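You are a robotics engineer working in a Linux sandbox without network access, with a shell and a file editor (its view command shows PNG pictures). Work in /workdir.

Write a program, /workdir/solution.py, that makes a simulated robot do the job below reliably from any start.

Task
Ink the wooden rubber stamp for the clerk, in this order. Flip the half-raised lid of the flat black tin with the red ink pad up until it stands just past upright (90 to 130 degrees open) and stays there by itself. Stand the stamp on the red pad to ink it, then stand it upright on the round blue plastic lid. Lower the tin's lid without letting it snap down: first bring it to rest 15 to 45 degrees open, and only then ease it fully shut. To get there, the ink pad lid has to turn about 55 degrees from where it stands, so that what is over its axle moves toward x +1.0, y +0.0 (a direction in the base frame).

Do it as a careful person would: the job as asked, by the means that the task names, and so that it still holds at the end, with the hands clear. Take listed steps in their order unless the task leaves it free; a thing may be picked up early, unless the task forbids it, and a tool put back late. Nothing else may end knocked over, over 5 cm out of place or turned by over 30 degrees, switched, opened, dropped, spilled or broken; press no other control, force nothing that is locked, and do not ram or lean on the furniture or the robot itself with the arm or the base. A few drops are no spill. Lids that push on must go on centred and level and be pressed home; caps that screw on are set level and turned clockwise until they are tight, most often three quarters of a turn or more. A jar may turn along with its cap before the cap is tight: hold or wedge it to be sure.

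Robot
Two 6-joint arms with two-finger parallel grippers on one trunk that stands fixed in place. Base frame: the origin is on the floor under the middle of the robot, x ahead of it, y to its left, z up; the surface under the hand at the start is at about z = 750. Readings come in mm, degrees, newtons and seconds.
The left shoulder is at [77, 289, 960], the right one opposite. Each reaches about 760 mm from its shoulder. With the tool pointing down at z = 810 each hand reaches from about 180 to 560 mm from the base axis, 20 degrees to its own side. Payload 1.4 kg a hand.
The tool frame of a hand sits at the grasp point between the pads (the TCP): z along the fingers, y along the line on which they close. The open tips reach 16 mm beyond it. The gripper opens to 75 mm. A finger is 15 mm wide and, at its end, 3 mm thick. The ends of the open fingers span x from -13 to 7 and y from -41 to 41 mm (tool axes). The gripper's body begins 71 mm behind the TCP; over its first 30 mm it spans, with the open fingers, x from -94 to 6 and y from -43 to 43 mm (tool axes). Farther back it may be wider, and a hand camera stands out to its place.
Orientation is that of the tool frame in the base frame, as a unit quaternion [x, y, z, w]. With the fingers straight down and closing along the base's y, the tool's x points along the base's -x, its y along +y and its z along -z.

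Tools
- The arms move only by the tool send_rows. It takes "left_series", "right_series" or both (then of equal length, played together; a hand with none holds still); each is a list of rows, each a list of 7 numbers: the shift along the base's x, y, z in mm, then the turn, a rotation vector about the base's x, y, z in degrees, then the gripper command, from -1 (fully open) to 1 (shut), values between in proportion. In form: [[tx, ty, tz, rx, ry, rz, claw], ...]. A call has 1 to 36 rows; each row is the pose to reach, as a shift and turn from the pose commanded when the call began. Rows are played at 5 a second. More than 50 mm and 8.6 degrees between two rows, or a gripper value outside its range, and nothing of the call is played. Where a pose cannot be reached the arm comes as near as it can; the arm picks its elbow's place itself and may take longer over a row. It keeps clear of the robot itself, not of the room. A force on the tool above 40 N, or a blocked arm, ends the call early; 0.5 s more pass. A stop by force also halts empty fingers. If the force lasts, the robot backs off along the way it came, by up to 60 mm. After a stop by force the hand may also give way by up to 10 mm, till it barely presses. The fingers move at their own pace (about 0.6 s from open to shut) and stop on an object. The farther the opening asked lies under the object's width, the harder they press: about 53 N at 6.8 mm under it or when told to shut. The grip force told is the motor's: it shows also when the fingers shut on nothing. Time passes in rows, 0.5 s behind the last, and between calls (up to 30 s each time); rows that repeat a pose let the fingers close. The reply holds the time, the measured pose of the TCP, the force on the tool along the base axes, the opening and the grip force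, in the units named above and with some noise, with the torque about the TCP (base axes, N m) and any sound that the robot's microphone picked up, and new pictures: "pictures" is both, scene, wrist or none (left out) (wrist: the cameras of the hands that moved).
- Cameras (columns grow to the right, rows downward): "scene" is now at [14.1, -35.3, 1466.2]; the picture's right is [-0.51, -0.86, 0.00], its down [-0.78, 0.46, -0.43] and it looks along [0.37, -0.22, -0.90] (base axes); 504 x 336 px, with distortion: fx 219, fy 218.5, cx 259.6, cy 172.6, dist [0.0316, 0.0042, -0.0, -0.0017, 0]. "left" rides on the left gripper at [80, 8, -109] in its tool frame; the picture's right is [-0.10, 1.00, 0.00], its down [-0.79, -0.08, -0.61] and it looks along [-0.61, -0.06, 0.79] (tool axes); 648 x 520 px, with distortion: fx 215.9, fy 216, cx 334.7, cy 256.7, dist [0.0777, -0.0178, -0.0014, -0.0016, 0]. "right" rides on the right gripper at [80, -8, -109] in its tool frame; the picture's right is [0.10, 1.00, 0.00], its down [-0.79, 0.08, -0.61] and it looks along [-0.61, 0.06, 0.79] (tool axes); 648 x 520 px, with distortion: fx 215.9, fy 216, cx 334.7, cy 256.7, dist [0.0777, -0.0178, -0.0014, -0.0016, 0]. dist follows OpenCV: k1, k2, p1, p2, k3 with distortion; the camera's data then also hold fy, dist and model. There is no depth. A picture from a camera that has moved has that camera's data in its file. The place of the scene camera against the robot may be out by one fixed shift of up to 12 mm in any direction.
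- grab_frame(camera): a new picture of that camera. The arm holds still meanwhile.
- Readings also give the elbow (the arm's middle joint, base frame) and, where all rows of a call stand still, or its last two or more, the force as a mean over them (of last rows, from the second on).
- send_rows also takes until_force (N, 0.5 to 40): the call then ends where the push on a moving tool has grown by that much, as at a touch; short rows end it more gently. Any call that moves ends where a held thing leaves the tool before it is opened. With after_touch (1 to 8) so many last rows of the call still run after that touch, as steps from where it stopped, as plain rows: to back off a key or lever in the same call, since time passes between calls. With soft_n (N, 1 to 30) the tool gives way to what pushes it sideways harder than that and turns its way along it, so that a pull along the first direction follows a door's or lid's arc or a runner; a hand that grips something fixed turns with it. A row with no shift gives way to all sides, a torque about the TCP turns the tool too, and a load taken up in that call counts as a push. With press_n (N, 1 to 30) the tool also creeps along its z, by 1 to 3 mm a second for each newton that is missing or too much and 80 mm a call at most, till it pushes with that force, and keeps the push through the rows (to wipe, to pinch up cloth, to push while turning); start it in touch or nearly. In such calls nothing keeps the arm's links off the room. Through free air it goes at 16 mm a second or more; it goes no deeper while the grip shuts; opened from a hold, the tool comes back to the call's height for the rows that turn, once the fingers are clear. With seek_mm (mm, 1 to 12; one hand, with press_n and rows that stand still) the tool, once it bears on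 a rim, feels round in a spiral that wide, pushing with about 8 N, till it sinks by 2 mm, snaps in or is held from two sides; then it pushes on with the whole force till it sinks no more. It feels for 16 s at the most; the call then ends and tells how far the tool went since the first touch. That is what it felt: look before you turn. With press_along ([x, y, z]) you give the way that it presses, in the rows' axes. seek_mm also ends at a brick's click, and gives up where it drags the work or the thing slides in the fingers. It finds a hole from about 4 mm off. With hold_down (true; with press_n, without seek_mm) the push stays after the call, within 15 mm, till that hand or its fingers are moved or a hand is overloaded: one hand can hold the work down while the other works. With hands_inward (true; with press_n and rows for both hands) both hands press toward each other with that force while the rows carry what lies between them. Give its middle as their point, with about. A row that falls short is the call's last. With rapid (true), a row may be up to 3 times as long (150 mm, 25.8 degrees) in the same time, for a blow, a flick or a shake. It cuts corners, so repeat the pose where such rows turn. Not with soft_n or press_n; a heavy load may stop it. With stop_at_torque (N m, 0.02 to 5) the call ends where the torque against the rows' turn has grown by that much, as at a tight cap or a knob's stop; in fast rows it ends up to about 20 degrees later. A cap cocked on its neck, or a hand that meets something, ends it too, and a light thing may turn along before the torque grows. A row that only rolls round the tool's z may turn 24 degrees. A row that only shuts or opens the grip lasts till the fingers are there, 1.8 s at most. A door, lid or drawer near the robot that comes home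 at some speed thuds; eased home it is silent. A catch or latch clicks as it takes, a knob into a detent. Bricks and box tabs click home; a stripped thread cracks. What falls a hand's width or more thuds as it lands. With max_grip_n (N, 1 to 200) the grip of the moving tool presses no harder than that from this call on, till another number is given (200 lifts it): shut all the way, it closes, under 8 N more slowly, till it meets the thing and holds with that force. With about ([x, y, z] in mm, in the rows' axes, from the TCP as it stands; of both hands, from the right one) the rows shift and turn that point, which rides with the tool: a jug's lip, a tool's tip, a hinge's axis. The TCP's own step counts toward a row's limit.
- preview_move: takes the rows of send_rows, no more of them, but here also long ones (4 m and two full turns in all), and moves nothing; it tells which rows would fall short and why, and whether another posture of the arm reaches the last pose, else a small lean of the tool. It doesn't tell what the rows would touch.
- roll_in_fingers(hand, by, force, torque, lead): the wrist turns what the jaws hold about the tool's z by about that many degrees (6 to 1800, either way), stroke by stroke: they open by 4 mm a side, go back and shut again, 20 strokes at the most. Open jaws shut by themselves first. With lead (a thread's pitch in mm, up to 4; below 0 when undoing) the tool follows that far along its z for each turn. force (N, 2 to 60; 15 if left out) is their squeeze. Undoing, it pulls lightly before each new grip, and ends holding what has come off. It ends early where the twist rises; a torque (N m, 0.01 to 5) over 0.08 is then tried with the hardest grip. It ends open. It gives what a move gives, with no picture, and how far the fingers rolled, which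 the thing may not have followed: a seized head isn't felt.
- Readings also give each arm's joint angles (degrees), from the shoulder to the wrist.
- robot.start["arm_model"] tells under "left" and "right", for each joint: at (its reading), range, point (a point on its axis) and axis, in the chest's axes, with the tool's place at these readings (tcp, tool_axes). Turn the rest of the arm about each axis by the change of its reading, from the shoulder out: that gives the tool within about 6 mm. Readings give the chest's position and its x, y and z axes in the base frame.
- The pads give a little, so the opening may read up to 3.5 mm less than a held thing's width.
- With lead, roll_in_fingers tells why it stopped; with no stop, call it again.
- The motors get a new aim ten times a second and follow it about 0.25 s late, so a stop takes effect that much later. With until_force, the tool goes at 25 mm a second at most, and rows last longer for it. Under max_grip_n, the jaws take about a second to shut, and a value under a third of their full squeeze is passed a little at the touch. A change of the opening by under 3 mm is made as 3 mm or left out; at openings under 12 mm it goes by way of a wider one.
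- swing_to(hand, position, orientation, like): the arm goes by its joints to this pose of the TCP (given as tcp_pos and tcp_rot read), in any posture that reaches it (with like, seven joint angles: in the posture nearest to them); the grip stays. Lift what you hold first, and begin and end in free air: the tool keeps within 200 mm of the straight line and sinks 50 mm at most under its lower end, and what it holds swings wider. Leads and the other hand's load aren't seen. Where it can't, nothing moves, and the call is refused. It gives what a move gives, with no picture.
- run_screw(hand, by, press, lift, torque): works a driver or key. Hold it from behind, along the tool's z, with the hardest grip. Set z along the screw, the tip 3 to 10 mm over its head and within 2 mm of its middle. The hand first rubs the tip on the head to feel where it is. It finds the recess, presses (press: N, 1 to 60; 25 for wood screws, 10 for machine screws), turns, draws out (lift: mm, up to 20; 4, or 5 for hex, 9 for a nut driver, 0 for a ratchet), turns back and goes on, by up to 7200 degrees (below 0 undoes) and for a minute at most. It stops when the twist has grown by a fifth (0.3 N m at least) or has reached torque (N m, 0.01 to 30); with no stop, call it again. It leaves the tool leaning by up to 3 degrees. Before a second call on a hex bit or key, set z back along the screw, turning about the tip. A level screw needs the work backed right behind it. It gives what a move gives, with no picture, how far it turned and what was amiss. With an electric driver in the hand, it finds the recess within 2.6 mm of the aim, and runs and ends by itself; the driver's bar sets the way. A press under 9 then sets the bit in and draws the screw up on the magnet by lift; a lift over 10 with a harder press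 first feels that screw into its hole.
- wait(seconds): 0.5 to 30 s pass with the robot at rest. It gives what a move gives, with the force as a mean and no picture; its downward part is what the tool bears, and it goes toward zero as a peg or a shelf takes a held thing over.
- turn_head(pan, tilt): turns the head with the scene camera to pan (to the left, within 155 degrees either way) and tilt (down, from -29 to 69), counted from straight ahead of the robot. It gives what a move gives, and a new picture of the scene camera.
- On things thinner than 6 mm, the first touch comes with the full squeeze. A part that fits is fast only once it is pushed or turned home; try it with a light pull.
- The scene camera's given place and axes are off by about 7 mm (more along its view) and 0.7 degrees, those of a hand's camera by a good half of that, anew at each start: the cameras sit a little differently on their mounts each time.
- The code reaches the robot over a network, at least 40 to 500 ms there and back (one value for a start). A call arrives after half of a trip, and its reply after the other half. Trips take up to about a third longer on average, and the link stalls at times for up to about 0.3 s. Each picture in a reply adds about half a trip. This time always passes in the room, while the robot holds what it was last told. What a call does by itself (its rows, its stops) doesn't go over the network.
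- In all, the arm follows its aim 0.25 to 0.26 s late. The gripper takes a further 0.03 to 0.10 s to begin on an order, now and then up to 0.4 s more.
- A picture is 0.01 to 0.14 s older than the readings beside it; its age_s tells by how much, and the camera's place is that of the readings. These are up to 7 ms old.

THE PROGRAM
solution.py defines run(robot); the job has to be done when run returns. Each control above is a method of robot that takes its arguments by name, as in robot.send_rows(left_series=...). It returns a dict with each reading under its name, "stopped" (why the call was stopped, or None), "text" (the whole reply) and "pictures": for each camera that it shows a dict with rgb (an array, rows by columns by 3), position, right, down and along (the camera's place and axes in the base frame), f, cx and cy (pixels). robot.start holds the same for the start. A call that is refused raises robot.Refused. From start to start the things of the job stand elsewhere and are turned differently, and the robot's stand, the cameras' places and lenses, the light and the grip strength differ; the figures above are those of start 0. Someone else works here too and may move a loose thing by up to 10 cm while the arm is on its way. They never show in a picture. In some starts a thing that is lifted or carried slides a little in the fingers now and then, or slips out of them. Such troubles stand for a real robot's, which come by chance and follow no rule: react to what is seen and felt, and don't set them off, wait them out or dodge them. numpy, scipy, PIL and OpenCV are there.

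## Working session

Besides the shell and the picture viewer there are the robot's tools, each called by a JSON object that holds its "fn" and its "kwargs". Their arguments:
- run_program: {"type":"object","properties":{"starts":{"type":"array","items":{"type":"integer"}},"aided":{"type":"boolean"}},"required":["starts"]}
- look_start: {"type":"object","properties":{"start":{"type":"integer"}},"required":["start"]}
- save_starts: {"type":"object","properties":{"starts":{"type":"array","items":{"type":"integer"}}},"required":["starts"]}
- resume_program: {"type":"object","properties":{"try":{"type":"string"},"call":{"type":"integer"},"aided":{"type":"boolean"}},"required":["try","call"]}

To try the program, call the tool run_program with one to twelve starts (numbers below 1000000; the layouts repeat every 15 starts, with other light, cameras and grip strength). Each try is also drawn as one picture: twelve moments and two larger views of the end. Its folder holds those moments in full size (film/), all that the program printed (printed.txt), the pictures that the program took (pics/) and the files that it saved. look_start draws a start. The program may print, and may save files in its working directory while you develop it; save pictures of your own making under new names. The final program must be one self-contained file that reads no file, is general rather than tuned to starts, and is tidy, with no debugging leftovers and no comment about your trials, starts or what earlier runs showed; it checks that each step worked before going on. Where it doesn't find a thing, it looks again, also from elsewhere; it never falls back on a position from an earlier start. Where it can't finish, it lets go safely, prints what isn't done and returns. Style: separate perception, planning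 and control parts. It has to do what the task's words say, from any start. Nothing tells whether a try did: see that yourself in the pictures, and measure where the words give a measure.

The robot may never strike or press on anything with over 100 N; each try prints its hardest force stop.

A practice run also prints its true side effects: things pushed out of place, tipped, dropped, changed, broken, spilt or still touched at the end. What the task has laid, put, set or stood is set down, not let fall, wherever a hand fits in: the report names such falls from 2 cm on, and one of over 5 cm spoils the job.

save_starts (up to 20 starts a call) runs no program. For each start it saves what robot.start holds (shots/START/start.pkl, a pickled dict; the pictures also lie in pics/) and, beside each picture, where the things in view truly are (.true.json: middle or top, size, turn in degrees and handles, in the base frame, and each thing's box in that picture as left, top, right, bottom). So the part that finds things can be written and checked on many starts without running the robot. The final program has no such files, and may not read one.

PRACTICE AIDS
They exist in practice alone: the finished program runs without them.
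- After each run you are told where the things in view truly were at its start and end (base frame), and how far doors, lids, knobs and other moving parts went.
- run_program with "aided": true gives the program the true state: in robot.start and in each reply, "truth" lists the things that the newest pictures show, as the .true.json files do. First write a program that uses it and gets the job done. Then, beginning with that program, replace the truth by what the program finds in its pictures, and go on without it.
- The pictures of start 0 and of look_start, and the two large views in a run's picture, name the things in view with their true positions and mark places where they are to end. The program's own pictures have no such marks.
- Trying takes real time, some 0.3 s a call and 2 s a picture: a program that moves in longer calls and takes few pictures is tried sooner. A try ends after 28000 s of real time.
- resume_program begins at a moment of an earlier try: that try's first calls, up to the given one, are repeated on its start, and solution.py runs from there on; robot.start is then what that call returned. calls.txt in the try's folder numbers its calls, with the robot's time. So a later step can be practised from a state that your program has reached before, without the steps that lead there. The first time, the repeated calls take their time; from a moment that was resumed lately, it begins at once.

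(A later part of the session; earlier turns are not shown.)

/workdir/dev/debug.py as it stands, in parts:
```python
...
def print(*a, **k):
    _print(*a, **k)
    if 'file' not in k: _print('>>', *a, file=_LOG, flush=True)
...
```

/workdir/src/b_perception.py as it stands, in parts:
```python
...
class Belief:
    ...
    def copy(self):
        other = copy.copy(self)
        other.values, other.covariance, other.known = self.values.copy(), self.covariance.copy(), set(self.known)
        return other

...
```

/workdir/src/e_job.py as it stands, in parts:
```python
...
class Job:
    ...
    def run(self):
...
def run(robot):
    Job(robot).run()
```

{"fn": "run_program", "kwargs": {"starts": [2016,2017,2018,2019,2020,2021,2022,2023,2024]}}

```text
start 2016: the program ran to its end; ended at 268 s after 113 calls; force stops 0; side effects: none; picture: runs/041_start2016/film.png
truly, at the start (base frame, mm): ink pad lid middle [491.0, 100.0, 796.0], turned to 54.9 degrees (shut 0.0, open 180.0); rubber stamp middle [586.0, -43.0, 789.0], turned -138.0 degrees; ink pad middle [470.0, 100.0, 757.0], turned -90.0 degrees; tub lid middle [400.0, -100.0, 755.0], turned -90.0 degrees; stiff large envelope middle [572.0, 350.0, 820.0], turned -82.0 degrees; stiff large envelope middle [574.0, 350.0, 821.0], turned -82.0 degrees; stiff large envelope middle [570.0, 354.0, 819.0], turned -82.0 degrees; stiff large envelope middle [573.0, 355.0, 824.0], turned -82.0 degrees; stiff large envelope middle [571.0, 356.0, 823.0], turned -82.0 degrees; large envelope middle [573.0, 357.0, 826.0], its own corners [[405.0, 434.0, 826.0], [439.0, 228.0, 826.0], [741.0, 279.0, 826.0], [706.0, 485.0, 826.0]], 100% lying open; stiff large envelope middle [571.0, 352.0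, 817.0], turned -82.0 degrees; stiff large envelope middle [571.0, 352.0, 816.0], turned -82.0 degrees; stiff large envelope middle [571.0, 356.0, 815.0], turned -82.0 degrees; stiff large envelope middle [571.0, 356.0, 813.0], turned -82.0 degrees; large envelope middle [579.0, 355.0, 827.0], its own corners [[411.0, 433.0, 829.0], [446.0, 227.0, 827.0], [747.0, 277.0, 829.0], [713.0, 483.0, 826.0]], 100% lying open; stiff large envelope middle [567.0, 363.0, 809.0], turned -82.0 degrees
truly, at the end (base frame, mm): ink pad lid middle [471.0, 100.0, 769.0], turned to -0.0 degrees (shut 0.0, open 180.0); rubber stamp middle [398.0, -99.0, 800.0], turned -124.0 degrees; ink pad middle [471.0, 100.0, 757.0], turned -90.0 degrees; tub lid middle [400.0, -100.0, 755.0], turned -90.0 degrees; large envelope middle [573.0, 357.0, 826.0], its own corners [[405.0, 434.0, 826.0], [439.0, 228.0, 826.0], [741.0, 279.0, 826.0], [706.0, 485.0, 826.0]], 100% lying open; stiff large envelope middle [571.0, 356.0, 823.0], turned -82.0 degrees; stiff large envelope middle [573.0, 355.0, 824.0], turned -82.0 degrees; stiff large envelope middle [570.0, 354.0, 819.0], turned -82.0 degrees; stiff large envelope middle [572.0, 350.0, 820.0], turned -82.0 degrees; stiff large envelope middle [574.0, 350.0, 821.0], turned -82.0 degrees; stiff large envelope middle [571.0, 352.0, 817.0], turned -82.0 degrees; stiff large envelope middle [571.0, 352.0, 816.0], turned -82.0 degrees; stiff large envelope middle [571.0, 356.0, 815.0], turned -82.0 degrees; stiff large envelope middle [567.0, 363.0, 809.0], turned -82.0 degrees; stiff large envelope middle [566.0, 364.0, 808.0], turned -82.0 degrees; stiff large envelope middle [571.0, 356.0, 813.0], turned -82.0 degrees
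truly, parts that move: ink pad lid turns from 0 (shut) to 180 (open) degrees: 54.9 at the start, -0 to 107 on the way, -0 at the end; desk drawer slides from 0 (shut) to 320 (open) mm: 21 at the start, 21 to 21 on the way, 21 at the end
Done.

start 2017: the program ran to its end; ended at 222 s after 111 calls; force stops 0; side effects: none; picture: runs/041_start2017/film.png
truly, at the start (base frame, mm): ink pad lid middle [491.0, 50.0, 796.0], turned to 54.9 degrees (shut 0.0, open 180.0); rubber stamp middle [599.0, -131.0, 789.0], turned 155.0 degrees; ink pad middle [470.0, 50.0, 757.0], turned -90.0 degrees; tub lid middle [400.0, -150.0, 755.0], turned -90.0 degrees; large envelope middle [573.0, 307.0, 826.0], its own corners [[405.0, 384.0, 826.0], [439.0, 178.0, 826.0], [741.0, 229.0, 826.0], [706.0, 435.0, 826.0]], 100% lying open; stiff large envelope middle [571.0, 306.0, 823.0], turned -82.0 degrees; stiff large envelope middle [572.0, 300.0, 820.0], turned -82.0 degrees; stiff large envelope middle [573.0, 305.0, 824.0], turned -82.0 degrees; stiff large envelope middle [574.0, 300.0, 821.0], turned -82.0 degrees; stiff large envelope middle [570.0, 304.0, 819.0], turned -82.0 degrees; stiff large envelope middle [571.0, 302.0, 817.0], turned -82.0 degrees; stiff large envelope middle [571.0, 302.0, 816.0], turned -82.0 degrees; stiff large envelope middle [571.0, 306.0, 815.0], turned -82.0 degrees; large envelope middle [579.0, 305.0, 827.0], its own corners [[411.0, 383.0, 829.0], [446.0, 177.0, 827.0], [747.0, 227.0, 829.0], [713.0, 433.0, 826.0]], 100% lying open; stiff large envelope middle [571.0, 306.0, 813.0], turned -82.0 degrees; stiff large envelope middle [567.0, 313.0, 809.0], turned -82.0 degrees
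truly, at the end (base frame, mm): ink pad lid middle [471.0, 44.0, 769.0], turned to -0.0 degrees (shut 0.0, open 180.0); rubber stamp middle [398.0, -152.0, 800.0], turned -106.0 degrees; ink pad middle [471.0, 44.0, 757.0], turned -89.0 degrees; tub lid middle [400.0, -150.0, 755.0], turned -90.0 degrees; large envelope middle [573.0, 307.0, 826.0], its own corners [[405.0, 384.0, 826.0], [439.0, 178.0, 826.0], [741.0, 229.0, 826.0], [706.0, 435.0, 826.0]], 100% lying open; stiff large envelope middle [571.0, 306.0, 823.0], turned -82.0 degrees; stiff large envelope middle [573.0, 305.0, 824.0], turned -82.0 degrees; stiff large envelope middle [570.0, 304.0, 819.0], turned -82.0 degrees; stiff large envelope middle [572.0, 300.0, 820.0], turned -82.0 degrees; stiff large envelope middle [567.0, 313.0, 809.0], turned -82.0 degrees; stiff large envelope middle [574.0, 300.0, 821.0], turned -82.0 degrees; stiff large envelope middle [571.0, 302.0, 817.0], turned -82.0 degrees; stiff large envelope middle [566.0, 314.0, 808.0], turned -82.0 degrees; stiff large envelope middle [571.0, 302.0, 816.0], turned -82.0 degrees; stiff large envelope middle [568.0, 314.0, 811.0], turned -82.0 degrees; stiff large envelope middle [571.0, 306.0, 815.0], turned -82.0 degrees
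truly, parts that move: ink pad lid turns from 0 (shut) to 180 (open) degrees: 54.9 at the start, -0 to 106.3 on the way, -0 at the end; desk drawer slides from 0 (shut) to 320 (open) mm: 21 at the start, 21 to 21 on the way, 21 at the end
Done.

start 2018: the program ran to its end; ended at 206 s after 111 calls; force stops 0; side effects: none; picture: runs/041_start2018/film.png
truly, at the start (base frame, mm): ink pad lid middle [441.0, 100.0, 796.0], turned to 54.9 degrees (shut 0.0, open 180.0); rubber stamp middle [522.0, -55.0, 789.0], turned 35.0 degrees; ink pad middle [420.0, 100.0, 757.0], turned -90.0 degrees; tub lid middle [350.0, -100.0, 755.0], turned -90.0 degrees; stiff large envelope middle [522.0, 350.0, 820.0], turned -82.0 degrees; stiff large envelope middle [523.0, 355.0, 824.0], turned -82.0 degrees; large envelope middle [523.0, 357.0, 826.0], its own corners [[355.0, 434.0, 826.0], [389.0, 228.0, 826.0], [691.0, 279.0, 826.0], [656.0, 485.0, 826.0]], 100% lying open; stiff large envelope middle [524.0, 350.0, 821.0], turned -82.0 degrees; stiff large envelope middle [521.0, 356.0, 823.0], turned -82.0 degrees; stiff large envelope middle [520.0, 354.0, 819.0], turned -82.0 degrees; stiff large envelope middle [521.0, 352.0, 817.0], turned -82.0 degrees; stiff large envelope middle [521.0, 352.0, 816.0], turned -82.0 degrees; large envelope middle [529.0, 355.0, 827.0], its own corners [[361.0, 433.0, 829.0], [396.0, 227.0, 827.0], [697.0, 277.0, 829.0], [663.0, 483.0, 826.0]], 100% lying open; stiff large envelope middle [521.0, 356.0, 815.0], turned -82.0 degrees; stiff large envelope middle [521.0, 356.0, 813.0], turned -82.0 degrees; stiff large envelope middle [517.0, 363.0, 809.0], turned -82.0 degrees
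truly, at the end (base frame, mm): ink pad lid middle [421.0, 97.0, 769.0], turned to -0.0 degrees (shut 0.0, open 180.0); rubber stamp middle [348.0, -99.0, 800.0], turned 55.0 degrees; ink pad middle [421.0, 97.0, 757.0], turned -90.0 degrees; tub lid middle [350.0, -100.0, 755.0], turned -90.0 degrees; large envelope middle [523.0, 357.0, 826.0], its own corners [[355.0, 434.0, 826.0], [389.0, 228.0, 826.0], [691.0, 279.0, 826.0], [656.0, 485.0, 826.0]], 100% lying open; stiff large envelope middle [521.0, 356.0, 823.0], turned -82.0 degrees; stiff large envelope middle [523.0, 355.0, 824.0], turned -82.0 degrees; stiff large envelope middle [520.0, 354.0, 819.0], turned -82.0 degrees; stiff large envelope middle [522.0, 350.0, 820.0], turned -82.0 degrees; stiff large envelope middle [524.0, 350.0, 821.0], turned -82.0 degrees; stiff large envelope middle [521.0, 352.0, 817.0], turned -82.0 degrees; stiff large envelope middle [521.0, 352.0, 816.0], turned -82.0 degrees; stiff large envelope middle [521.0, 356.0, 815.0], turned -82.0 degrees; stiff large envelope middle [517.0, 363.0, 809.0], turned -82.0 degrees; large envelope middle [529.0, 355.0, 827.0], its own corners [[361.0, 433.0, 829.0], [396.0, 227.0, 827.0], [697.0, 277.0, 829.0], [663.0, 483.0, 826.0]], 100% lying open; stiff large envelope middle [521.0, 356.0, 813.0], turned -82.0 degrees
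truly, parts that move: ink pad lid turns from 0 (shut) to 180 (open) degrees: 54.9 at the start, -0 to 106.3 on the way, -0 at the end; desk drawer slides from 0 (shut) to 320 (open) mm: 21 at the start, 21 to 21 on the way, 21 at the end
Done.

start 2019: the program ran to its end; ended at 211 s after 110 calls; force stops 0; side effects: none; picture: runs/041_start2019/film.png
truly, at the start (base frame, mm): ink pad lid middle [491.0, 150.0, 796.0], turned to 54.9 degrees (shut 0.0, open 180.0); rubber stamp middle [562.0, 66.0, 789.0], turned -101.0 degrees; ink pad middle [470.0, 150.0, 757.0], turned -90.0 degrees; tub lid middle [400.0, -50.0, 755.0], turned -90.0 degrees; stiff large envelope middle [572.0, 400.0, 820.0], turned -82.0 degrees; stiff large envelope middle [574.0, 400.0, 821.0], turned -82.0 degrees; stiff large envelope middle [573.0, 405.0, 824.0], turned -82.0 degrees; stiff large envelope middle [570.0, 404.0, 819.0], turned -82.0 degrees; stiff large envelope middle [571.0, 406.0, 823.0], turned -82.0 degrees; large envelope middle [573.0, 407.0, 826.0], its own corners [[405.0, 484.0, 826.0], [439.0, 278.0, 826.0], [741.0, 329.0, 826.0], [706.0, 535.0, 826.0]], 100% lying open; stiff large envelope middle [571.0, 402.0, 817.0], turned -82.0 degrees; stiff large envelope middle [571.0, 402.0, 816.0], turned -82.0 degrees; large envelope middle [579.0, 405.0, 827.0], its own corners [[411.0, 483.0, 829.0], [446.0, 277.0, 827.0], [747.0, 327.0, 829.0], [713.0, 533.0, 826.0]], 100% lying open; stiff large envelope middle [571.0, 406.0, 815.0], turned -82.0 degrees; stiff large envelope middle [571.0, 406.0, 813.0], turned -82.0 degrees; stiff large envelope middle [567.0, 413.0, 809.0], turned -82.0 degrees
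truly, at the end (base frame, mm): ink pad lid middle [471.0, 150.0, 769.0], turned to -0.0 degrees (shut 0.0, open 180.0); rubber stamp middle [397.0, -49.0, 800.0], turned -117.0 degrees; ink pad middle [471.0, 150.0, 757.0], turned -90.0 degrees; tub lid middle [400.0, -50.0, 755.0], turned -90.0 degrees; stiff large envelope middle [571.0, 406.0, 823.0], turned -82.0 degrees; large envelope middle [573.0, 407.0, 826.0], its own corners [[405.0, 484.0, 826.0], [439.0, 278.0, 826.0], [741.0, 329.0, 826.0], [706.0, 535.0, 826.0]], 100% lying open; stiff large envelope middle [573.0, 405.0, 824.0], turned -82.0 degrees; stiff large envelope middle [570.0, 404.0, 819.0], turned -82.0 degrees; stiff large envelope middle [572.0, 400.0, 820.0], turned -82.0 degrees; stiff large envelope middle [574.0, 400.0, 821.0], turned -82.0 degrees; stiff large envelope middle [571.0, 402.0, 817.0], turned -82.0 degrees; stiff large envelope middle [571.0, 402.0, 816.0], turned -82.0 degrees; stiff large envelope middle [571.0, 406.0, 815.0], turned -82.0 degrees; stiff large envelope middle [571.0, 406.0, 813.0], turned -82.0 degrees; stiff large envelope middle [567.0, 413.0, 809.0], turned -82.0 degrees; stiff large envelope middle [566.0, 414.0, 808.0], turned -82.0 degrees
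truly, parts that move: ink pad lid turns from 0 (shut) to 180 (open) degrees: 54.9 at the start, -0 to 106 on the way, -0 at the end; desk drawer slides from 0 (shut) to 320 (open) mm: 21 at the start, 21 to 21 on the way, 21 at the end
Done.

start 2020: the program ran to its end; ended at 258 s after 113 calls; force stops 0; side effects: none; picture: runs/041_start2020/film.png
truly, at the start (base frame, mm): ink pad lid middle [441.0, 100.0, 796.0], turned to 54.9 degrees (shut 0.0, open 180.0); rubber stamp middle [553.0, -89.0, 789.0], turned -113.0 degrees; ink pad middle [420.0, 100.0, 757.0], turned -90.0 degrees; tub lid middle [350.0, -100.0, 755.0], turned -90.0 degrees; stiff large envelope middle [522.0, 350.0, 820.0], turned -82.0 degrees; stiff large envelope middle [524.0, 350.0, 821.0], turned -82.0 degrees; stiff large envelope middle [523.0, 355.0, 824.0], turned -82.0 degrees; large envelope middle [523.0, 357.0, 826.0], its own corners [[355.0, 434.0, 826.0], [389.0, 228.0, 826.0], [691.0, 279.0, 826.0], [656.0, 485.0, 826.0]], 100% lying open; stiff large envelope middle [521.0, 356.0, 823.0], turned -82.0 degrees; stiff large envelope middle [520.0, 354.0, 819.0], turned -82.0 degrees; stiff large envelope middle [521.0, 352.0, 817.0], turned -82.0 degrees; stiff large envelope middle [521.0, 352.0, 816.0], turned -82.0 degrees; large envelope middle [529.0, 355.0, 827.0], its own corners [[361.0, 433.0, 829.0], [396.0, 227.0, 827.0], [697.0, 277.0, 829.0], [663.0, 483.0, 826.0]], 100% lying open; stiff large envelope middle [521.0, 356.0, 815.0], turned -82.0 degrees; stiff large envelope middle [521.0, 356.0, 813.0], turned -82.0 degrees; stiff large envelope middle [517.0, 363.0, 809.0], turned -82.0 degrees
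truly, at the end (base frame, mm): ink pad lid middle [422.0, 95.0, 769.0], turned to -0.0 degrees (shut 0.0, open 180.0); rubber stamp middle [346.0, -97.0, 800.0], turned -128.0 degrees; ink pad middle [422.0, 95.0, 757.0], turned -89.0 degrees; tub lid middle [350.0, -100.0, 755.0], turned -90.0 degrees; large envelope middle [523.0, 357.0, 826.0], its own corners [[355.0, 434.0, 826.0], [389.0, 228.0, 826.0], [691.0, 279.0, 826.0], [656.0, 485.0, 826.0]], 100% lying open; stiff large envelope middle [521.0, 356.0, 823.0], turned -82.0 degrees; stiff large envelope middle [523.0, 355.0, 824.0], turned -82.0 degrees; stiff large envelope middle [520.0, 354.0, 819.0], turned -82.0 degrees; stiff large envelope middle [522.0, 350.0, 820.0], turned -82.0 degrees; stiff large envelope middle [524.0, 350.0, 821.0], turned -82.0 degrees; stiff large envelope middle [521.0, 352.0, 817.0], turned -82.0 degrees; stiff large envelope middle [521.0, 352.0, 816.0], turned -82.0 degrees; stiff large envelope middle [521.0, 356.0, 815.0], turned -82.0 degrees; stiff large envelope middle [517.0, 363.0, 809.0], turned -82.0 degrees; large envelope middle [529.0, 355.0, 827.0], its own corners [[361.0, 433.0, 829.0], [396.0, 227.0, 827.0], [697.0, 277.0, 829.0], [663.0, 483.0, 826.0]], 100% lying open; stiff large envelope middle [521.0, 356.0, 813.0], turned -82.0 degrees
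truly, parts that move: ink pad lid turns from 0 (shut) to 180 (open) degrees: 54.9 at the start, -0 to 105.6 on the way, -0 at the end; desk drawer slides from 0 (shut) to 320 (open) mm: 21 at the start, 21 to 21 on the way, 21 at the end
Done.

start 2021: the program ran to its end; ended at 217 s after 111 calls; force stops 0; side effects: none; picture: runs/041_start2021/film.png
truly, at the start (base frame, mm): ink pad lid middle [541.0, 50.0, 796.0], turned to 54.9 degrees (shut 0.0, open 180.0); rubber stamp middle [643.0, -62.0, 789.0], turned -43.0 degrees; ink pad middle [520.0, 50.0, 757.0], turned -90.0 degrees; tub lid middle [450.0, -150.0, 755.0], turned -90.0 degrees; stiff large envelope middle [622.0, 300.0, 820.0], turned -82.0 degrees; stiff large envelope middle [620.0, 304.0, 819.0], turned -82.0 degrees; stiff large envelope middle [621.0, 306.0, 823.0], turned -82.0 degrees; stiff large envelope middle [624.0, 300.0, 821.0], turned -82.0 degrees; stiff large envelope middle [623.0, 305.0, 824.0], turned -82.0 degrees; large envelope middle [623.0, 307.0, 826.0], its own corners [[455.0, 384.0, 826.0], [489.0, 178.0, 826.0], [791.0, 229.0, 826.0], [756.0, 435.0, 826.0]], 100% lying open; stiff large envelope middle [621.0, 302.0, 817.0], turned -82.0 degrees; stiff large envelope middle [621.0, 302.0, 816.0], turned -82.0 degrees; stiff large envelope middle [621.0, 306.0, 815.0], turned -82.0 degrees; stiff large envelope middle [621.0, 306.0, 813.0], turned -82.0 degrees; stiff large envelope middle [617.0, 313.0, 809.0], turned -82.0 degrees; large envelope middle [629.0, 305.0, 827.0], its own corners [[461.0, 383.0, 829.0], [496.0, 177.0, 827.0], [797.0, 227.0, 829.0], [763.0, 433.0, 826.0]], 100% lying open
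truly, at the end (base frame, mm): ink pad lid middle [521.0, 50.0, 769.0], turned to -0.0 degrees (shut 0.0, open 180.0); rubber stamp middle [448.0, -152.0, 800.0], turned -109.0 degrees; ink pad middle [521.0, 50.0, 757.0], turned -90.0 degrees; tub lid middle [450.0, -150.0, 755.0], turned -90.0 degrees; stiff large envelope middle [621.0, 306.0, 823.0], turned -82.0 degrees; large envelope middle [623.0, 307.0, 826.0], its own corners [[455.0, 384.0, 826.0], [489.0, 178.0, 826.0], [791.0, 229.0, 826.0], [756.0, 435.0, 826.0]], 100% lying open; stiff large envelope middle [623.0, 305.0, 824.0], turned -82.0 degrees; stiff large envelope middle [620.0, 304.0, 819.0], turned -82.0 degrees; stiff large envelope middle [617.0, 313.0, 809.0], turned -82.0 degrees; stiff large envelope middle [616.0, 314.0, 808.0], turned -82.0 degrees; stiff large envelope middle [622.0, 300.0, 820.0], turned -82.0 degrees; stiff large envelope middle [618.0, 314.0, 811.0], turned -82.0 degrees; stiff large envelope middle [621.0, 302.0, 817.0], turned -82.0 degrees; stiff large envelope middle [616.0, 314.0, 807.0], turned -82.0 degrees; stiff large envelope middle [621.0, 302.0, 816.0], turned -82.0 degrees; stiff large envelope middle [624.0, 300.0, 821.0], turned -82.0 degrees
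truly, parts that move: ink pad lid turns from 0 (shut) to 180 (open) degrees: 54.9 at the start, -0 to 106.2 on the way, -0 at the end; desk drawer slides from 0 (shut) to 320 (open) mm: 21 at the start, 21 to 21 on the way, 21 at the end
Done.

start 2022: the program ran to its end; ended at 283 s after 139 calls; force stops 0; side effects: none; picture: runs/041_start2022/film.png
truly, at the start (base frame, mm): ink pad lid middle [491.0, 50.0, 796.0], turned to 54.9 degrees (shut 0.0, open 180.0); rubber stamp middle [564.0, -101.0, 789.0], turned -119.0 degrees; ink pad middle [470.0, 50.0, 757.0], turned -90.0 degrees; tub lid middle [400.0, -150.0, 755.0], turned -90.0 degrees; large envelope middle [573.0, 307.0, 826.0], its own corners [[405.0, 384.0, 826.0], [439.0, 178.0, 826.0], [741.0, 229.0, 826.0], [706.0, 435.0, 826.0]], 100% lying open; stiff large envelope middle [572.0, 300.0, 820.0], turned -82.0 degrees; stiff large envelope middle [573.0, 305.0, 824.0], turned -82.0 degrees; stiff large envelope middle [571.0, 306.0, 823.0], turned -82.0 degrees; stiff large envelope middle [574.0, 300.0, 821.0], turned -82.0 degrees; stiff large envelope middle [570.0, 304.0, 819.0], turned -82.0 degrees; stiff large envelope middle [571.0, 302.0, 817.0], turned -82.0 degrees; stiff large envelope middle [571.0, 302.0, 816.0], turned -82.0 degrees; stiff large envelope middle [571.0, 306.0, 815.0], turned -82.0 degrees; large envelope middle [579.0, 305.0, 827.0], its own corners [[411.0, 383.0, 829.0], [446.0, 177.0, 827.0], [747.0, 227.0, 829.0], [713.0, 433.0, 826.0]], 100% lying open; stiff large envelope middle [571.0, 306.0, 813.0], turned -82.0 degrees; stiff large envelope middle [567.0, 313.0, 809.0], turned -82.0 degrees
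truly, at the end (base frame, mm): ink pad lid middle [507.0, 94.0, 769.0], turned to -0.0 degrees (shut 0.0, open 180.0); rubber stamp middle [401.0, -151.0, 800.0], turned -128.0 degrees; ink pad middle [507.0, 94.0, 757.0], turned -95.0 degrees; tub lid middle [400.0, -150.0, 755.0], turned -90.0 degrees; large envelope middle [573.0, 307.0, 826.0], its own corners [[405.0, 384.0, 826.0], [439.0, 178.0, 826.0], [741.0, 229.0, 826.0], [706.0, 435.0, 826.0]], 100% lying open; stiff large envelope middle [571.0, 306.0, 823.0], turned -82.0 degrees; stiff large envelope middle [573.0, 305.0, 824.0], turned -82.0 degrees; stiff large envelope middle [570.0, 304.0, 819.0], turned -82.0 degrees; stiff large envelope middle [572.0, 300.0, 820.0], turned -82.0 degrees; stiff large envelope middle [567.0, 313.0, 809.0], turned -82.0 degrees; stiff large envelope middle [574.0, 300.0, 821.0], turned -82.0 degrees; stiff large envelope middle [571.0, 302.0, 817.0], turned -82.0 degrees; stiff large envelope middle [566.0, 314.0, 808.0], turned -82.0 degrees; stiff large envelope middle [571.0, 302.0, 816.0], turned -82.0 degrees; stiff large envelope middle [568.0, 314.0, 811.0], turned -82.0 degrees; stiff large envelope middle [571.0, 306.0, 815.0], turned -82.0 degrees
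truly, parts that move: ink pad lid turns from 0 (shut) to 180 (open) degrees: 54.9 at the start, -0 to 104.9 on the way, -0 at the end; desk drawer slides from 0 (shut) to 320 (open) mm: 21 at the start, 21 to 21 on the way, 21 at the end
Trouble: the tin has been moved
Done.

start 2023: the program ran to its end; ended at 245 s after 116 calls; force stops 0; side effects: none; picture: runs/041_start2023/film.png
truly, at the start (base frame, mm): ink pad lid middle [491.0, 150.0, 796.0], turned to 54.9 degrees (shut 0.0, open 180.0); rubber stamp middle [610.0, 62.0, 789.0], turned -160.0 degrees; ink pad middle [470.0, 150.0, 757.0], turned -90.0 degrees; tub lid middle [400.0, -50.0, 755.0], turned -90.0 degrees; large envelope middle [573.0, 407.0, 826.0], its own corners [[405.0, 484.0, 826.0], [439.0, 278.0, 826.0], [741.0, 329.0, 826.0], [706.0, 535.0, 826.0]], 100% lying open; stiff large envelope middle [573.0, 405.0, 824.0], turned -82.0 degrees; stiff large envelope middle [572.0, 400.0, 820.0], turned -82.0 degrees; stiff large envelope middle [574.0, 400.0, 821.0], turned -82.0 degrees; stiff large envelope middle [571.0, 406.0, 823.0], turned -82.0 degrees; stiff large envelope middle [570.0, 404.0, 819.0], turned -82.0 degrees; stiff large envelope middle [571.0, 402.0, 816.0], turned -82.0 degrees; large envelope middle [579.0, 405.0, 827.0], its own corners [[411.0, 483.0, 829.0], [446.0, 277.0, 827.0], [747.0, 327.0, 829.0], [713.0, 533.0, 826.0]], 100% lying open; stiff large envelope middle [571.0, 406.0, 815.0], turned -82.0 degrees; stiff large envelope middle [571.0, 406.0, 813.0], turned -82.0 degrees; stiff large envelope middle [567.0, 413.0, 809.0], turned -82.0 degrees; stiff large envelope middle [568.0, 414.0, 811.0], turned -82.0 degrees
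truly, at the end (base frame, mm): ink pad lid middle [471.0, 150.0, 769.0], turned to -0.0 degrees (shut 0.0, open 180.0); rubber stamp middle [398.0, -50.0, 800.0], turned -120.0 degrees; ink pad middle [471.0, 150.0, 757.0], turned -90.0 degrees; tub lid middle [400.0, -50.0, 755.0], turned -90.0 degrees; stiff large envelope middle [571.0, 406.0, 823.0], turned -82.0 degrees; large envelope middle [573.0, 407.0, 826.0], its own corners [[405.0, 484.0, 826.0], [439.0, 278.0, 826.0], [741.0, 329.0, 826.0], [706.0, 535.0, 826.0]], 100% lying open; stiff large envelope middle [573.0, 405.0, 824.0], turned -82.0 degrees; stiff large envelope middle [570.0, 404.0, 819.0], turned -82.0 degrees; stiff large envelope middle [572.0, 400.0, 820.0], turned -82.0 degrees; stiff large envelope middle [574.0, 400.0, 821.0], turned -82.0 degrees; stiff large envelope middle [571.0, 402.0, 817.0], turned -82.0 degrees; stiff large envelope middle [571.0, 402.0, 816.0], turned -82.0 degrees; stiff large envelope middle [571.0, 406.0, 815.0], turned -82.0 degrees; stiff large envelope middle [571.0, 406.0, 813.0], turned -82.0 degrees; stiff large envelope middle [567.0, 413.0, 809.0], turned -82.0 degrees; stiff large envelope middle [566.0, 414.0, 808.0], turned -82.0 degrees
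truly, parts that move: ink pad lid turns from 0 (shut) to 180 (open) degrees: 54.9 at the start, -0 to 106.8 on the way, -0 at the end; desk drawer slides from 0 (shut) to 320 (open) mm: 21 at the start, 21 to 21 on the way, 21 at the end
Done.

start 2024: the program ran to its end; ended at 250 s after 123 calls; force stops 0; side effects: none; picture: runs/041_start2024/film.png
truly, at the start (base frame, mm): ink pad lid middle [541.0, 150.0, 796.0], turned to 54.9 degrees (shut 0.0, open 180.0); rubber stamp middle [673.0, 4.0, 789.0], turned -83.0 degrees; ink pad middle [520.0, 150.0, 757.0], turned -90.0 degrees; tub lid middle [450.0, -50.0, 755.0], turned -90.0 degrees; stiff large envelope middle [622.0, 400.0, 820.0], turned -82.0 degrees; stiff large envelope middle [620.0, 404.0, 819.0], turned -82.0 degrees; stiff large envelope middle [624.0, 400.0, 821.0], turned -82.0 degrees; stiff large envelope middle [621.0, 406.0, 823.0], turned -82.0 degrees; stiff large envelope middle [621.0, 402.0, 817.0], turned -82.0 degrees; stiff large envelope middle [623.0, 405.0, 824.0], turned -82.0 degrees; stiff large envelope middle [621.0, 402.0, 816.0], turned -82.0 degrees; large envelope middle [623.0, 407.0, 826.0], its own corners [[455.0, 484.0, 826.0], [489.0, 278.0, 826.0], [791.0, 329.0, 826.0], [756.0, 535.0, 826.0]], 100% lying open; stiff large envelope middle [621.0, 406.0, 815.0], turned -82.0 degrees; stiff large envelope middle [621.0, 406.0, 813.0], turned -82.0 degrees; large envelope middle [629.0, 405.0, 827.0], its own corners [[461.0, 483.0, 829.0], [496.0, 277.0, 827.0], [797.0, 327.0, 829.0], [763.0, 533.0, 826.0]], 100% lying open; stiff large envelope middle [617.0, 413.0, 809.0], turned -82.0 degrees
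truly, at the end (base frame, mm): ink pad lid middle [521.0, 150.0, 769.0], turned to -0.0 degrees (shut 0.0, open 180.0); rubber stamp middle [448.0, -52.0, 800.0], turned -108.0 degrees; ink pad middle [521.0, 150.0, 757.0], turned -90.0 degrees; tub lid middle [450.0, -50.0, 755.0], turned -90.0 degrees; stiff large envelope middle [621.0, 406.0, 823.0], turned -82.0 degrees; large envelope middle [623.0, 407.0, 826.0], its own corners [[455.0, 484.0, 826.0], [489.0, 278.0, 826.0], [791.0, 329.0, 826.0], [756.0, 535.0, 826.0]], 100% lying open; stiff large envelope middle [620.0, 404.0, 819.0], turned -82.0 degrees; stiff large envelope middle [623.0, 405.0, 824.0], turned -82.0 degrees; stiff large envelope middle [622.0, 400.0, 820.0], turned -82.0 degrees; stiff large envelope middle [624.0, 400.0, 821.0], turned -82.0 degrees; stiff large envelope middle [621.0, 402.0, 817.0], turned -82.0 degrees; stiff large envelope middle [621.0, 402.0, 816.0], turned -82.0 degrees; stiff large envelope middle [621.0, 406.0, 815.0], turned -82.0 degrees; stiff large envelope middle [617.0, 413.0, 809.0], turned -82.0 degrees; stiff large envelope middle [621.0, 406.0, 813.0], turned -82.0 degrees; stiff large envelope middle [616.0, 414.0, 808.0], turned -82.0 degrees
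truly, parts that move: ink pad lid turns from 0 (shut) to 180 (open) degrees: 54.9 at the start, -0 to 106.7 on the way, -0 at the end; desk drawer slides from 0 (shut) to 320 (open) mm: 21 at the start, 21 to 21 on the way, 21 at the end
Done.
```

View /workdir/runs/040_start2012/film.png

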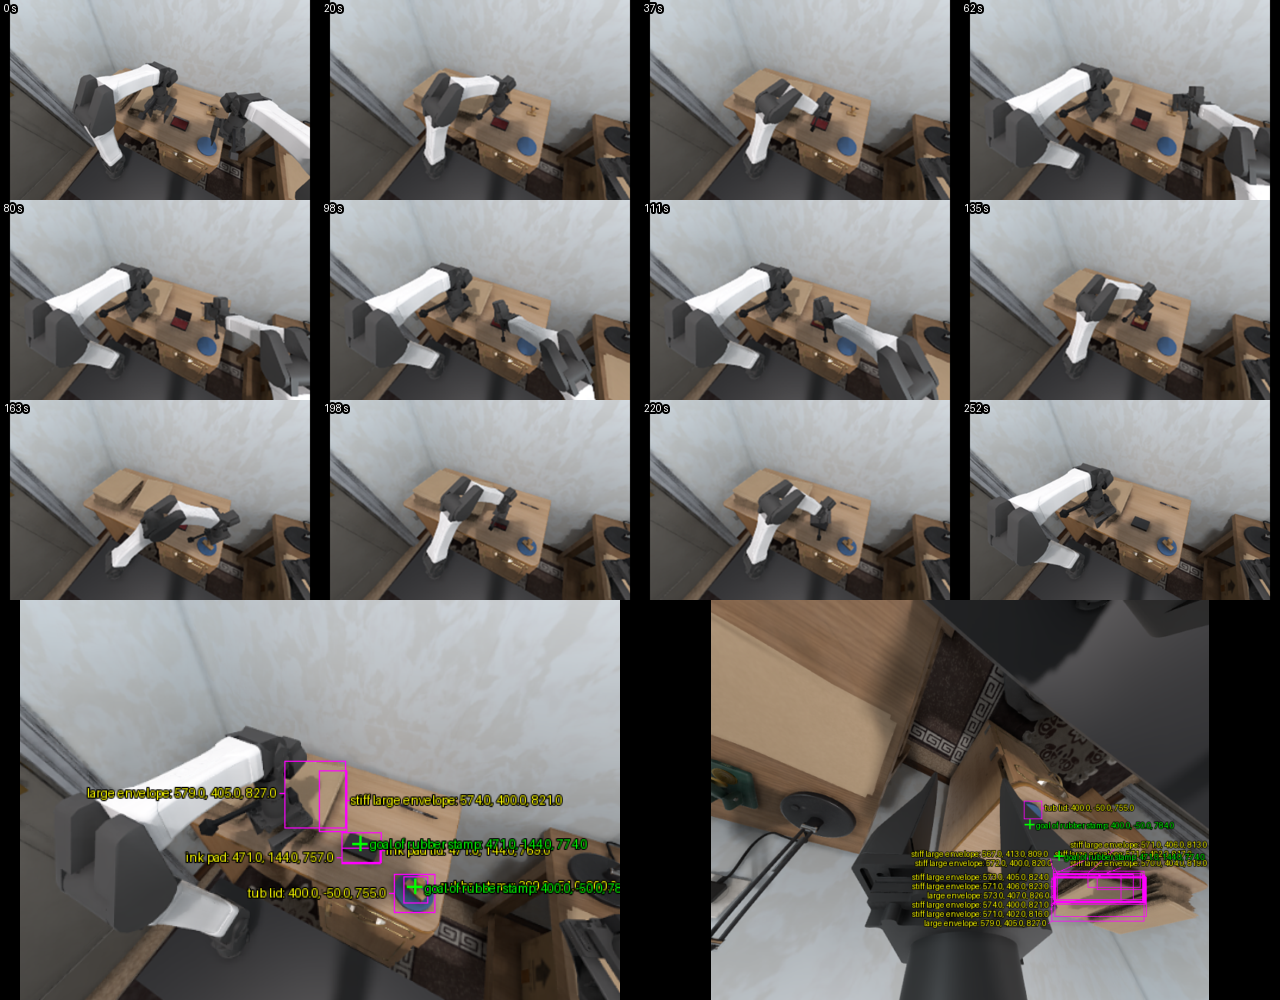

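```bash
cd /workdir; ls runs/041_start2022 runs/041_start2022/pics | head -30; grep -n wait -A1 runs/041_start2022/calls.txt | head -60; cat runs/041_start2022/pics/$(ls runs/041_start2022/pics | grep json | sed -n 8p) | head -40; cat dev/sheet.py; grep -l -i thud runs/04[01]*/* 2>/dev/null
```

```text
runs/041_start2022:
calls.txt
film
film.png
pics
printed.txt
solution.py

runs/041_start2022/pics:
000_left.json
000_left.png
000_right.json
000_right.png
000_scene.json
000_scene.png
004_right.json
004_right.png
008_left.json
008_left.png
012_left.json
012_left.png
015_left.json
015_left.png
017_left.json
017_left.png
020_left.json
020_left.png
024_right.json
024_right.png
030_left.json
24:24 60.6 s wait
25-25 62.6 s send_rows
--
31:31 78.6 s wait
32-32 78.9 s grab_frame
--
40:40 99.0 s wait
41-41 100.9 s send_rows
--
44:44 105.4 s wait
45-45 109.0 s send_rows
46:46 110.4 s wait
47-47 112.3 s send_rows
--
70:70 148.0 s wait
71-71 148.2 s grab_frame
--
75:75 159.8 s wait
76-76 161.2 s send_rows
--
82:82 172.3 s wait
83-83 174.9 s send_rows
84:84 176.3 s wait
85-85 178.4 s send_rows
--
108:108 213.7 s wait
109-109 213.9 s grab_frame
--
120:120 241.2 s wait
121-121 241.4 s grab_frame
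--
136:136 277.3 s wait
137-137 277.5 s grab_frame
{"position": [295.3, 50.5, 902.4], "right": [0.0241, 0.9994, 0.0214], "down": [0.1207, -0.0241, 0.9924], "along": [0.9924, -0.0214, -0.1212], "f": 215.9, "cx": 334.7, "cy": 256.7, "fy": 216.0, "dist": [0.0777, -0.0178, -0.0014, -0.0016, 0], "model": "radial", "age_s": 0.036}import sys, glob, os
from PIL import Image, ImageDraw
# usage: sheet.py cols crop(x0,y0,x1,y1) scale RUN:n,n,... 
cols=int(sys.argv[1]); box=tuple(map(int,sys.argv[2].split(','))); sc=float(sys.argv[3]); ims=[]
for a in sys.argv[4:]:
    run,ns=a.split(':')
    for n in ns.split(','):
        f=glob.glob(f'runs/{run}/pics/{int(n):03d}_*.png')[0]
        im=Image.open(f).convert('RGB').crop(box); im=im.resize((int(im.width*sc),int(im.height*sc)),Image.LANCZOS)
        ImageDraw.Draw(im).text((3,3),run[-4:]+' '+os.path.basename(f),fill=(255,255,0)); ims.append(im)
w,h=ims[0].size; rows=-(-len(ims)//cols)
out=Image.new('RGB',(w*cols,h*rows))
for i,im in enumerate(ims): out.paste(im,(i%cols*w,i//cols*h))
out.save('view/s.png'); print(out.size)
```

```bash
cd /workdir; cat > dev/check_mid.py <<'EOF'
# contact sheets of the pictures taken after each rest (lid open, stamp on pad, stamp on blue, lid part way)
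import glob, os, subprocess, sys
args={1:[],3:[]}
for d in sorted(glob.glob('runs/04[01]_*')):
    C=[l.split() for l in open(d+'/calls.txt') if l[0].isdigit()]
    after=[int(b[0]) for a,b in zip(C,C[1:]) if a[3]=='wait' and b[3]=='grab_frame' and float(a[1])-float(C[int(a[0])-2][1])>1.55]
    print(d, after)
EOF
python dev/check_mid.py
```

```text
runs/040_start2010 [16, 53, 84, 94, 111]
runs/040_start2011 [15, 52, 87, 96, 114]
runs/040_start2012 [18, 59, 96, 109, 126]
runs/040_start2013 [15, 44, 74, 83, 100]
runs/040_start2014 [15, 56, 87, 98, 117]
runs/040_start2015 [14, 49, 80, 91, 109]
runs/041_start2016 [15, 53, 84, 94, 111]
runs/041_start2017 [14, 47, 78, 92, 109]
runs/041_start2018 [15, 49, 81, 91, 109]
runs/041_start2019 [15, 47, 82, 91, 108]
runs/041_start2020 [14, 50, 85, 94, 111]
runs/041_start2021 [15, 49, 81, 92, 109]
runs/041_start2022 [32, 71, 109, 121, 137]
runs/041_start2023 [16, 53, 86, 96, 114]
runs/041_start2024 [19, 57, 90, 101, 121]
```

```bash
cd /workdir; python dev/check_mid.py > /tmp/mid.txt; python - <<'EOF'
import subprocess, shutil
rows=[(l.split()[0][5:], eval(l[l.index('['):])) for l in open('/tmp/mid.txt')]
for k,name in ((1,'pad'),(3,'part')):
    subprocess.run(['python','dev/sheet.py','5','170,90,500,400','0.9']+[f'{r}:{n[k]}' for r,n in rows]); shutil.copy('view/s.png',f'view/mid_{name}.png')
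EOF
```

```text
Traceback (most recent call last):
  File "/workdir/dev/sheet.py", line 8, in <module>
    f=glob.glob(f'runs/{run}/pics/{int(n):03d}_*.png')[0]
      ~~~~~~~~~~~~~~~~~~~~~~~~~~~~~~~~~~~~~~~~~~~~~~~~^^^
IndexError: list index out of range
Traceback (most recent call last):
  File "/workdir/dev/sheet.py", line 8, in <module>
    f=glob.glob(f'runs/{run}/pics/{int(n):03d}_*.png')[0]
      ~~~~~~~~~~~~~~~~~~~~~~~~~~~~~~~~~~~~~~~~~~~~~~~~^^^
IndexError: list index out of range
```

View /workdir/view/mid_pad.png

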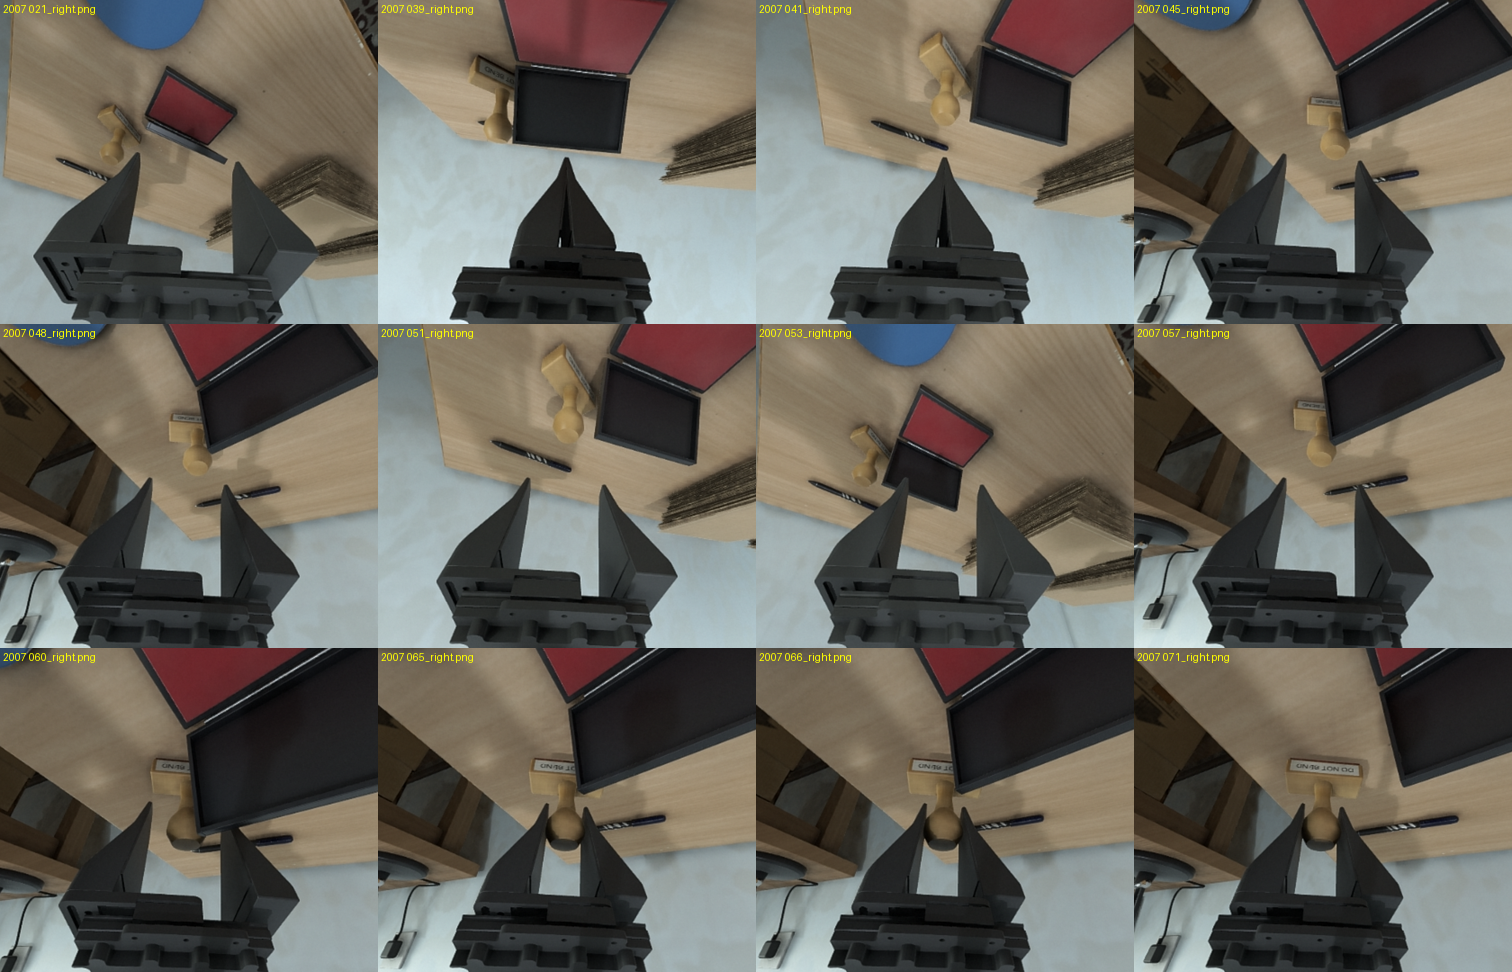

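View /workdir/view/mid_part.png

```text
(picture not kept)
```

```bash
cd /workdir; rm view/mid_*.png; for r in 040_start2010 041_start2022; do ls runs/$r/pics | grep png | tr '\n' ' '; echo; grep -c grab runs/$r/calls.txt; grep grab runs/$r/calls.txt | cut -d' ' -f1 | tr '\n' ' '; echo; done
```

```text
000_left.png 000_right.png 000_scene.png 004_right.png 008_left.png 012_left.png 016_left.png 022_left.png 028_right.png 030_right.png 038_right.png 041_right.png 043_right.png 046_right.png 048_right.png 051_right.png 052_right.png 053_left.png 056_right.png 057_right.png 059_right.png 069_right.png 073_right.png 075_right.png 080_right.png 083_right.png 085_right.png 087_right.png 090_right.png 092_right.png 093_right.png 095_right.png 106_right.png 111_left.png 113_left.png 118_left.png 121_left.png 124_left.png 133_left.png 137_right.png 139_right.png 
38
3 6 9 12 16 20 22 28 30 32 34 36 38 39 40 42 43 45 53 56 58 62 64 66 68 70 72 73 75 84 88 90 94 97 99 106 109 111 
000_left.png 000_right.png 000_scene.png 004_right.png 008_left.png 012_left.png 015_left.png 017_left.png 020_left.png 024_right.png 030_left.png 035_left.png 042_left.png 049_right.png 051_right.png 064_right.png 067_right.png 069_right.png 072_right.png 074_right.png 076_right.png 079_right.png 080_right.png 082_right.png 092_right.png 094_right.png 100_left.png 103_left.png 110_left.png 112_left.png 114_left.png 117_left.png 119_left.png 121_left.png 123_left.png 125_left.png 127_left.png 136_left.png 139_left.png 143_left.png 150_left.png 153_left.png 155_left.png 162_left.png 166_right.png 168_right.png 
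43
3 6 9 11 13 15 18 22 26 32 36 38 48 50 52 54 56 58 60 61 63 71 73 78 80 86 88 90 92 94 96 98 99 101 109 112 115 121 124 126 132 135 137 
```

```bash
cd /workdir; python - <<'EOF'
import subprocess, shutil, glob, os
rows=[(l.split()[0][5:], eval(l[l.index('['):])) for l in open('/tmp/mid.txt')]
def pic(r,n):
    grabs=[int(l.split()[0]) for l in open(f'runs/{r}/calls.txt') if 'grab_frame' in l]
    pics=sorted(int(os.path.basename(f)[:3]) for f in glob.glob(f'runs/{r}/pics/*.png') if not os.path.basename(f).startswith('000'))
    assert len(grabs)==len(pics)
    return pics[grabs.index(n)]
for k,name in ((1,'pad'),(3,'part')):
    subprocess.run(['python','dev/sheet.py','5','170,60,500,370','0.9']+[f'{r}:{pic(r,n[k])}' for r,n in rows],check=True); shutil.copy('view/s.png',f'view/mid_{name}.png')
EOF
```

```text
(1485, 837)
(1485, 837)
```

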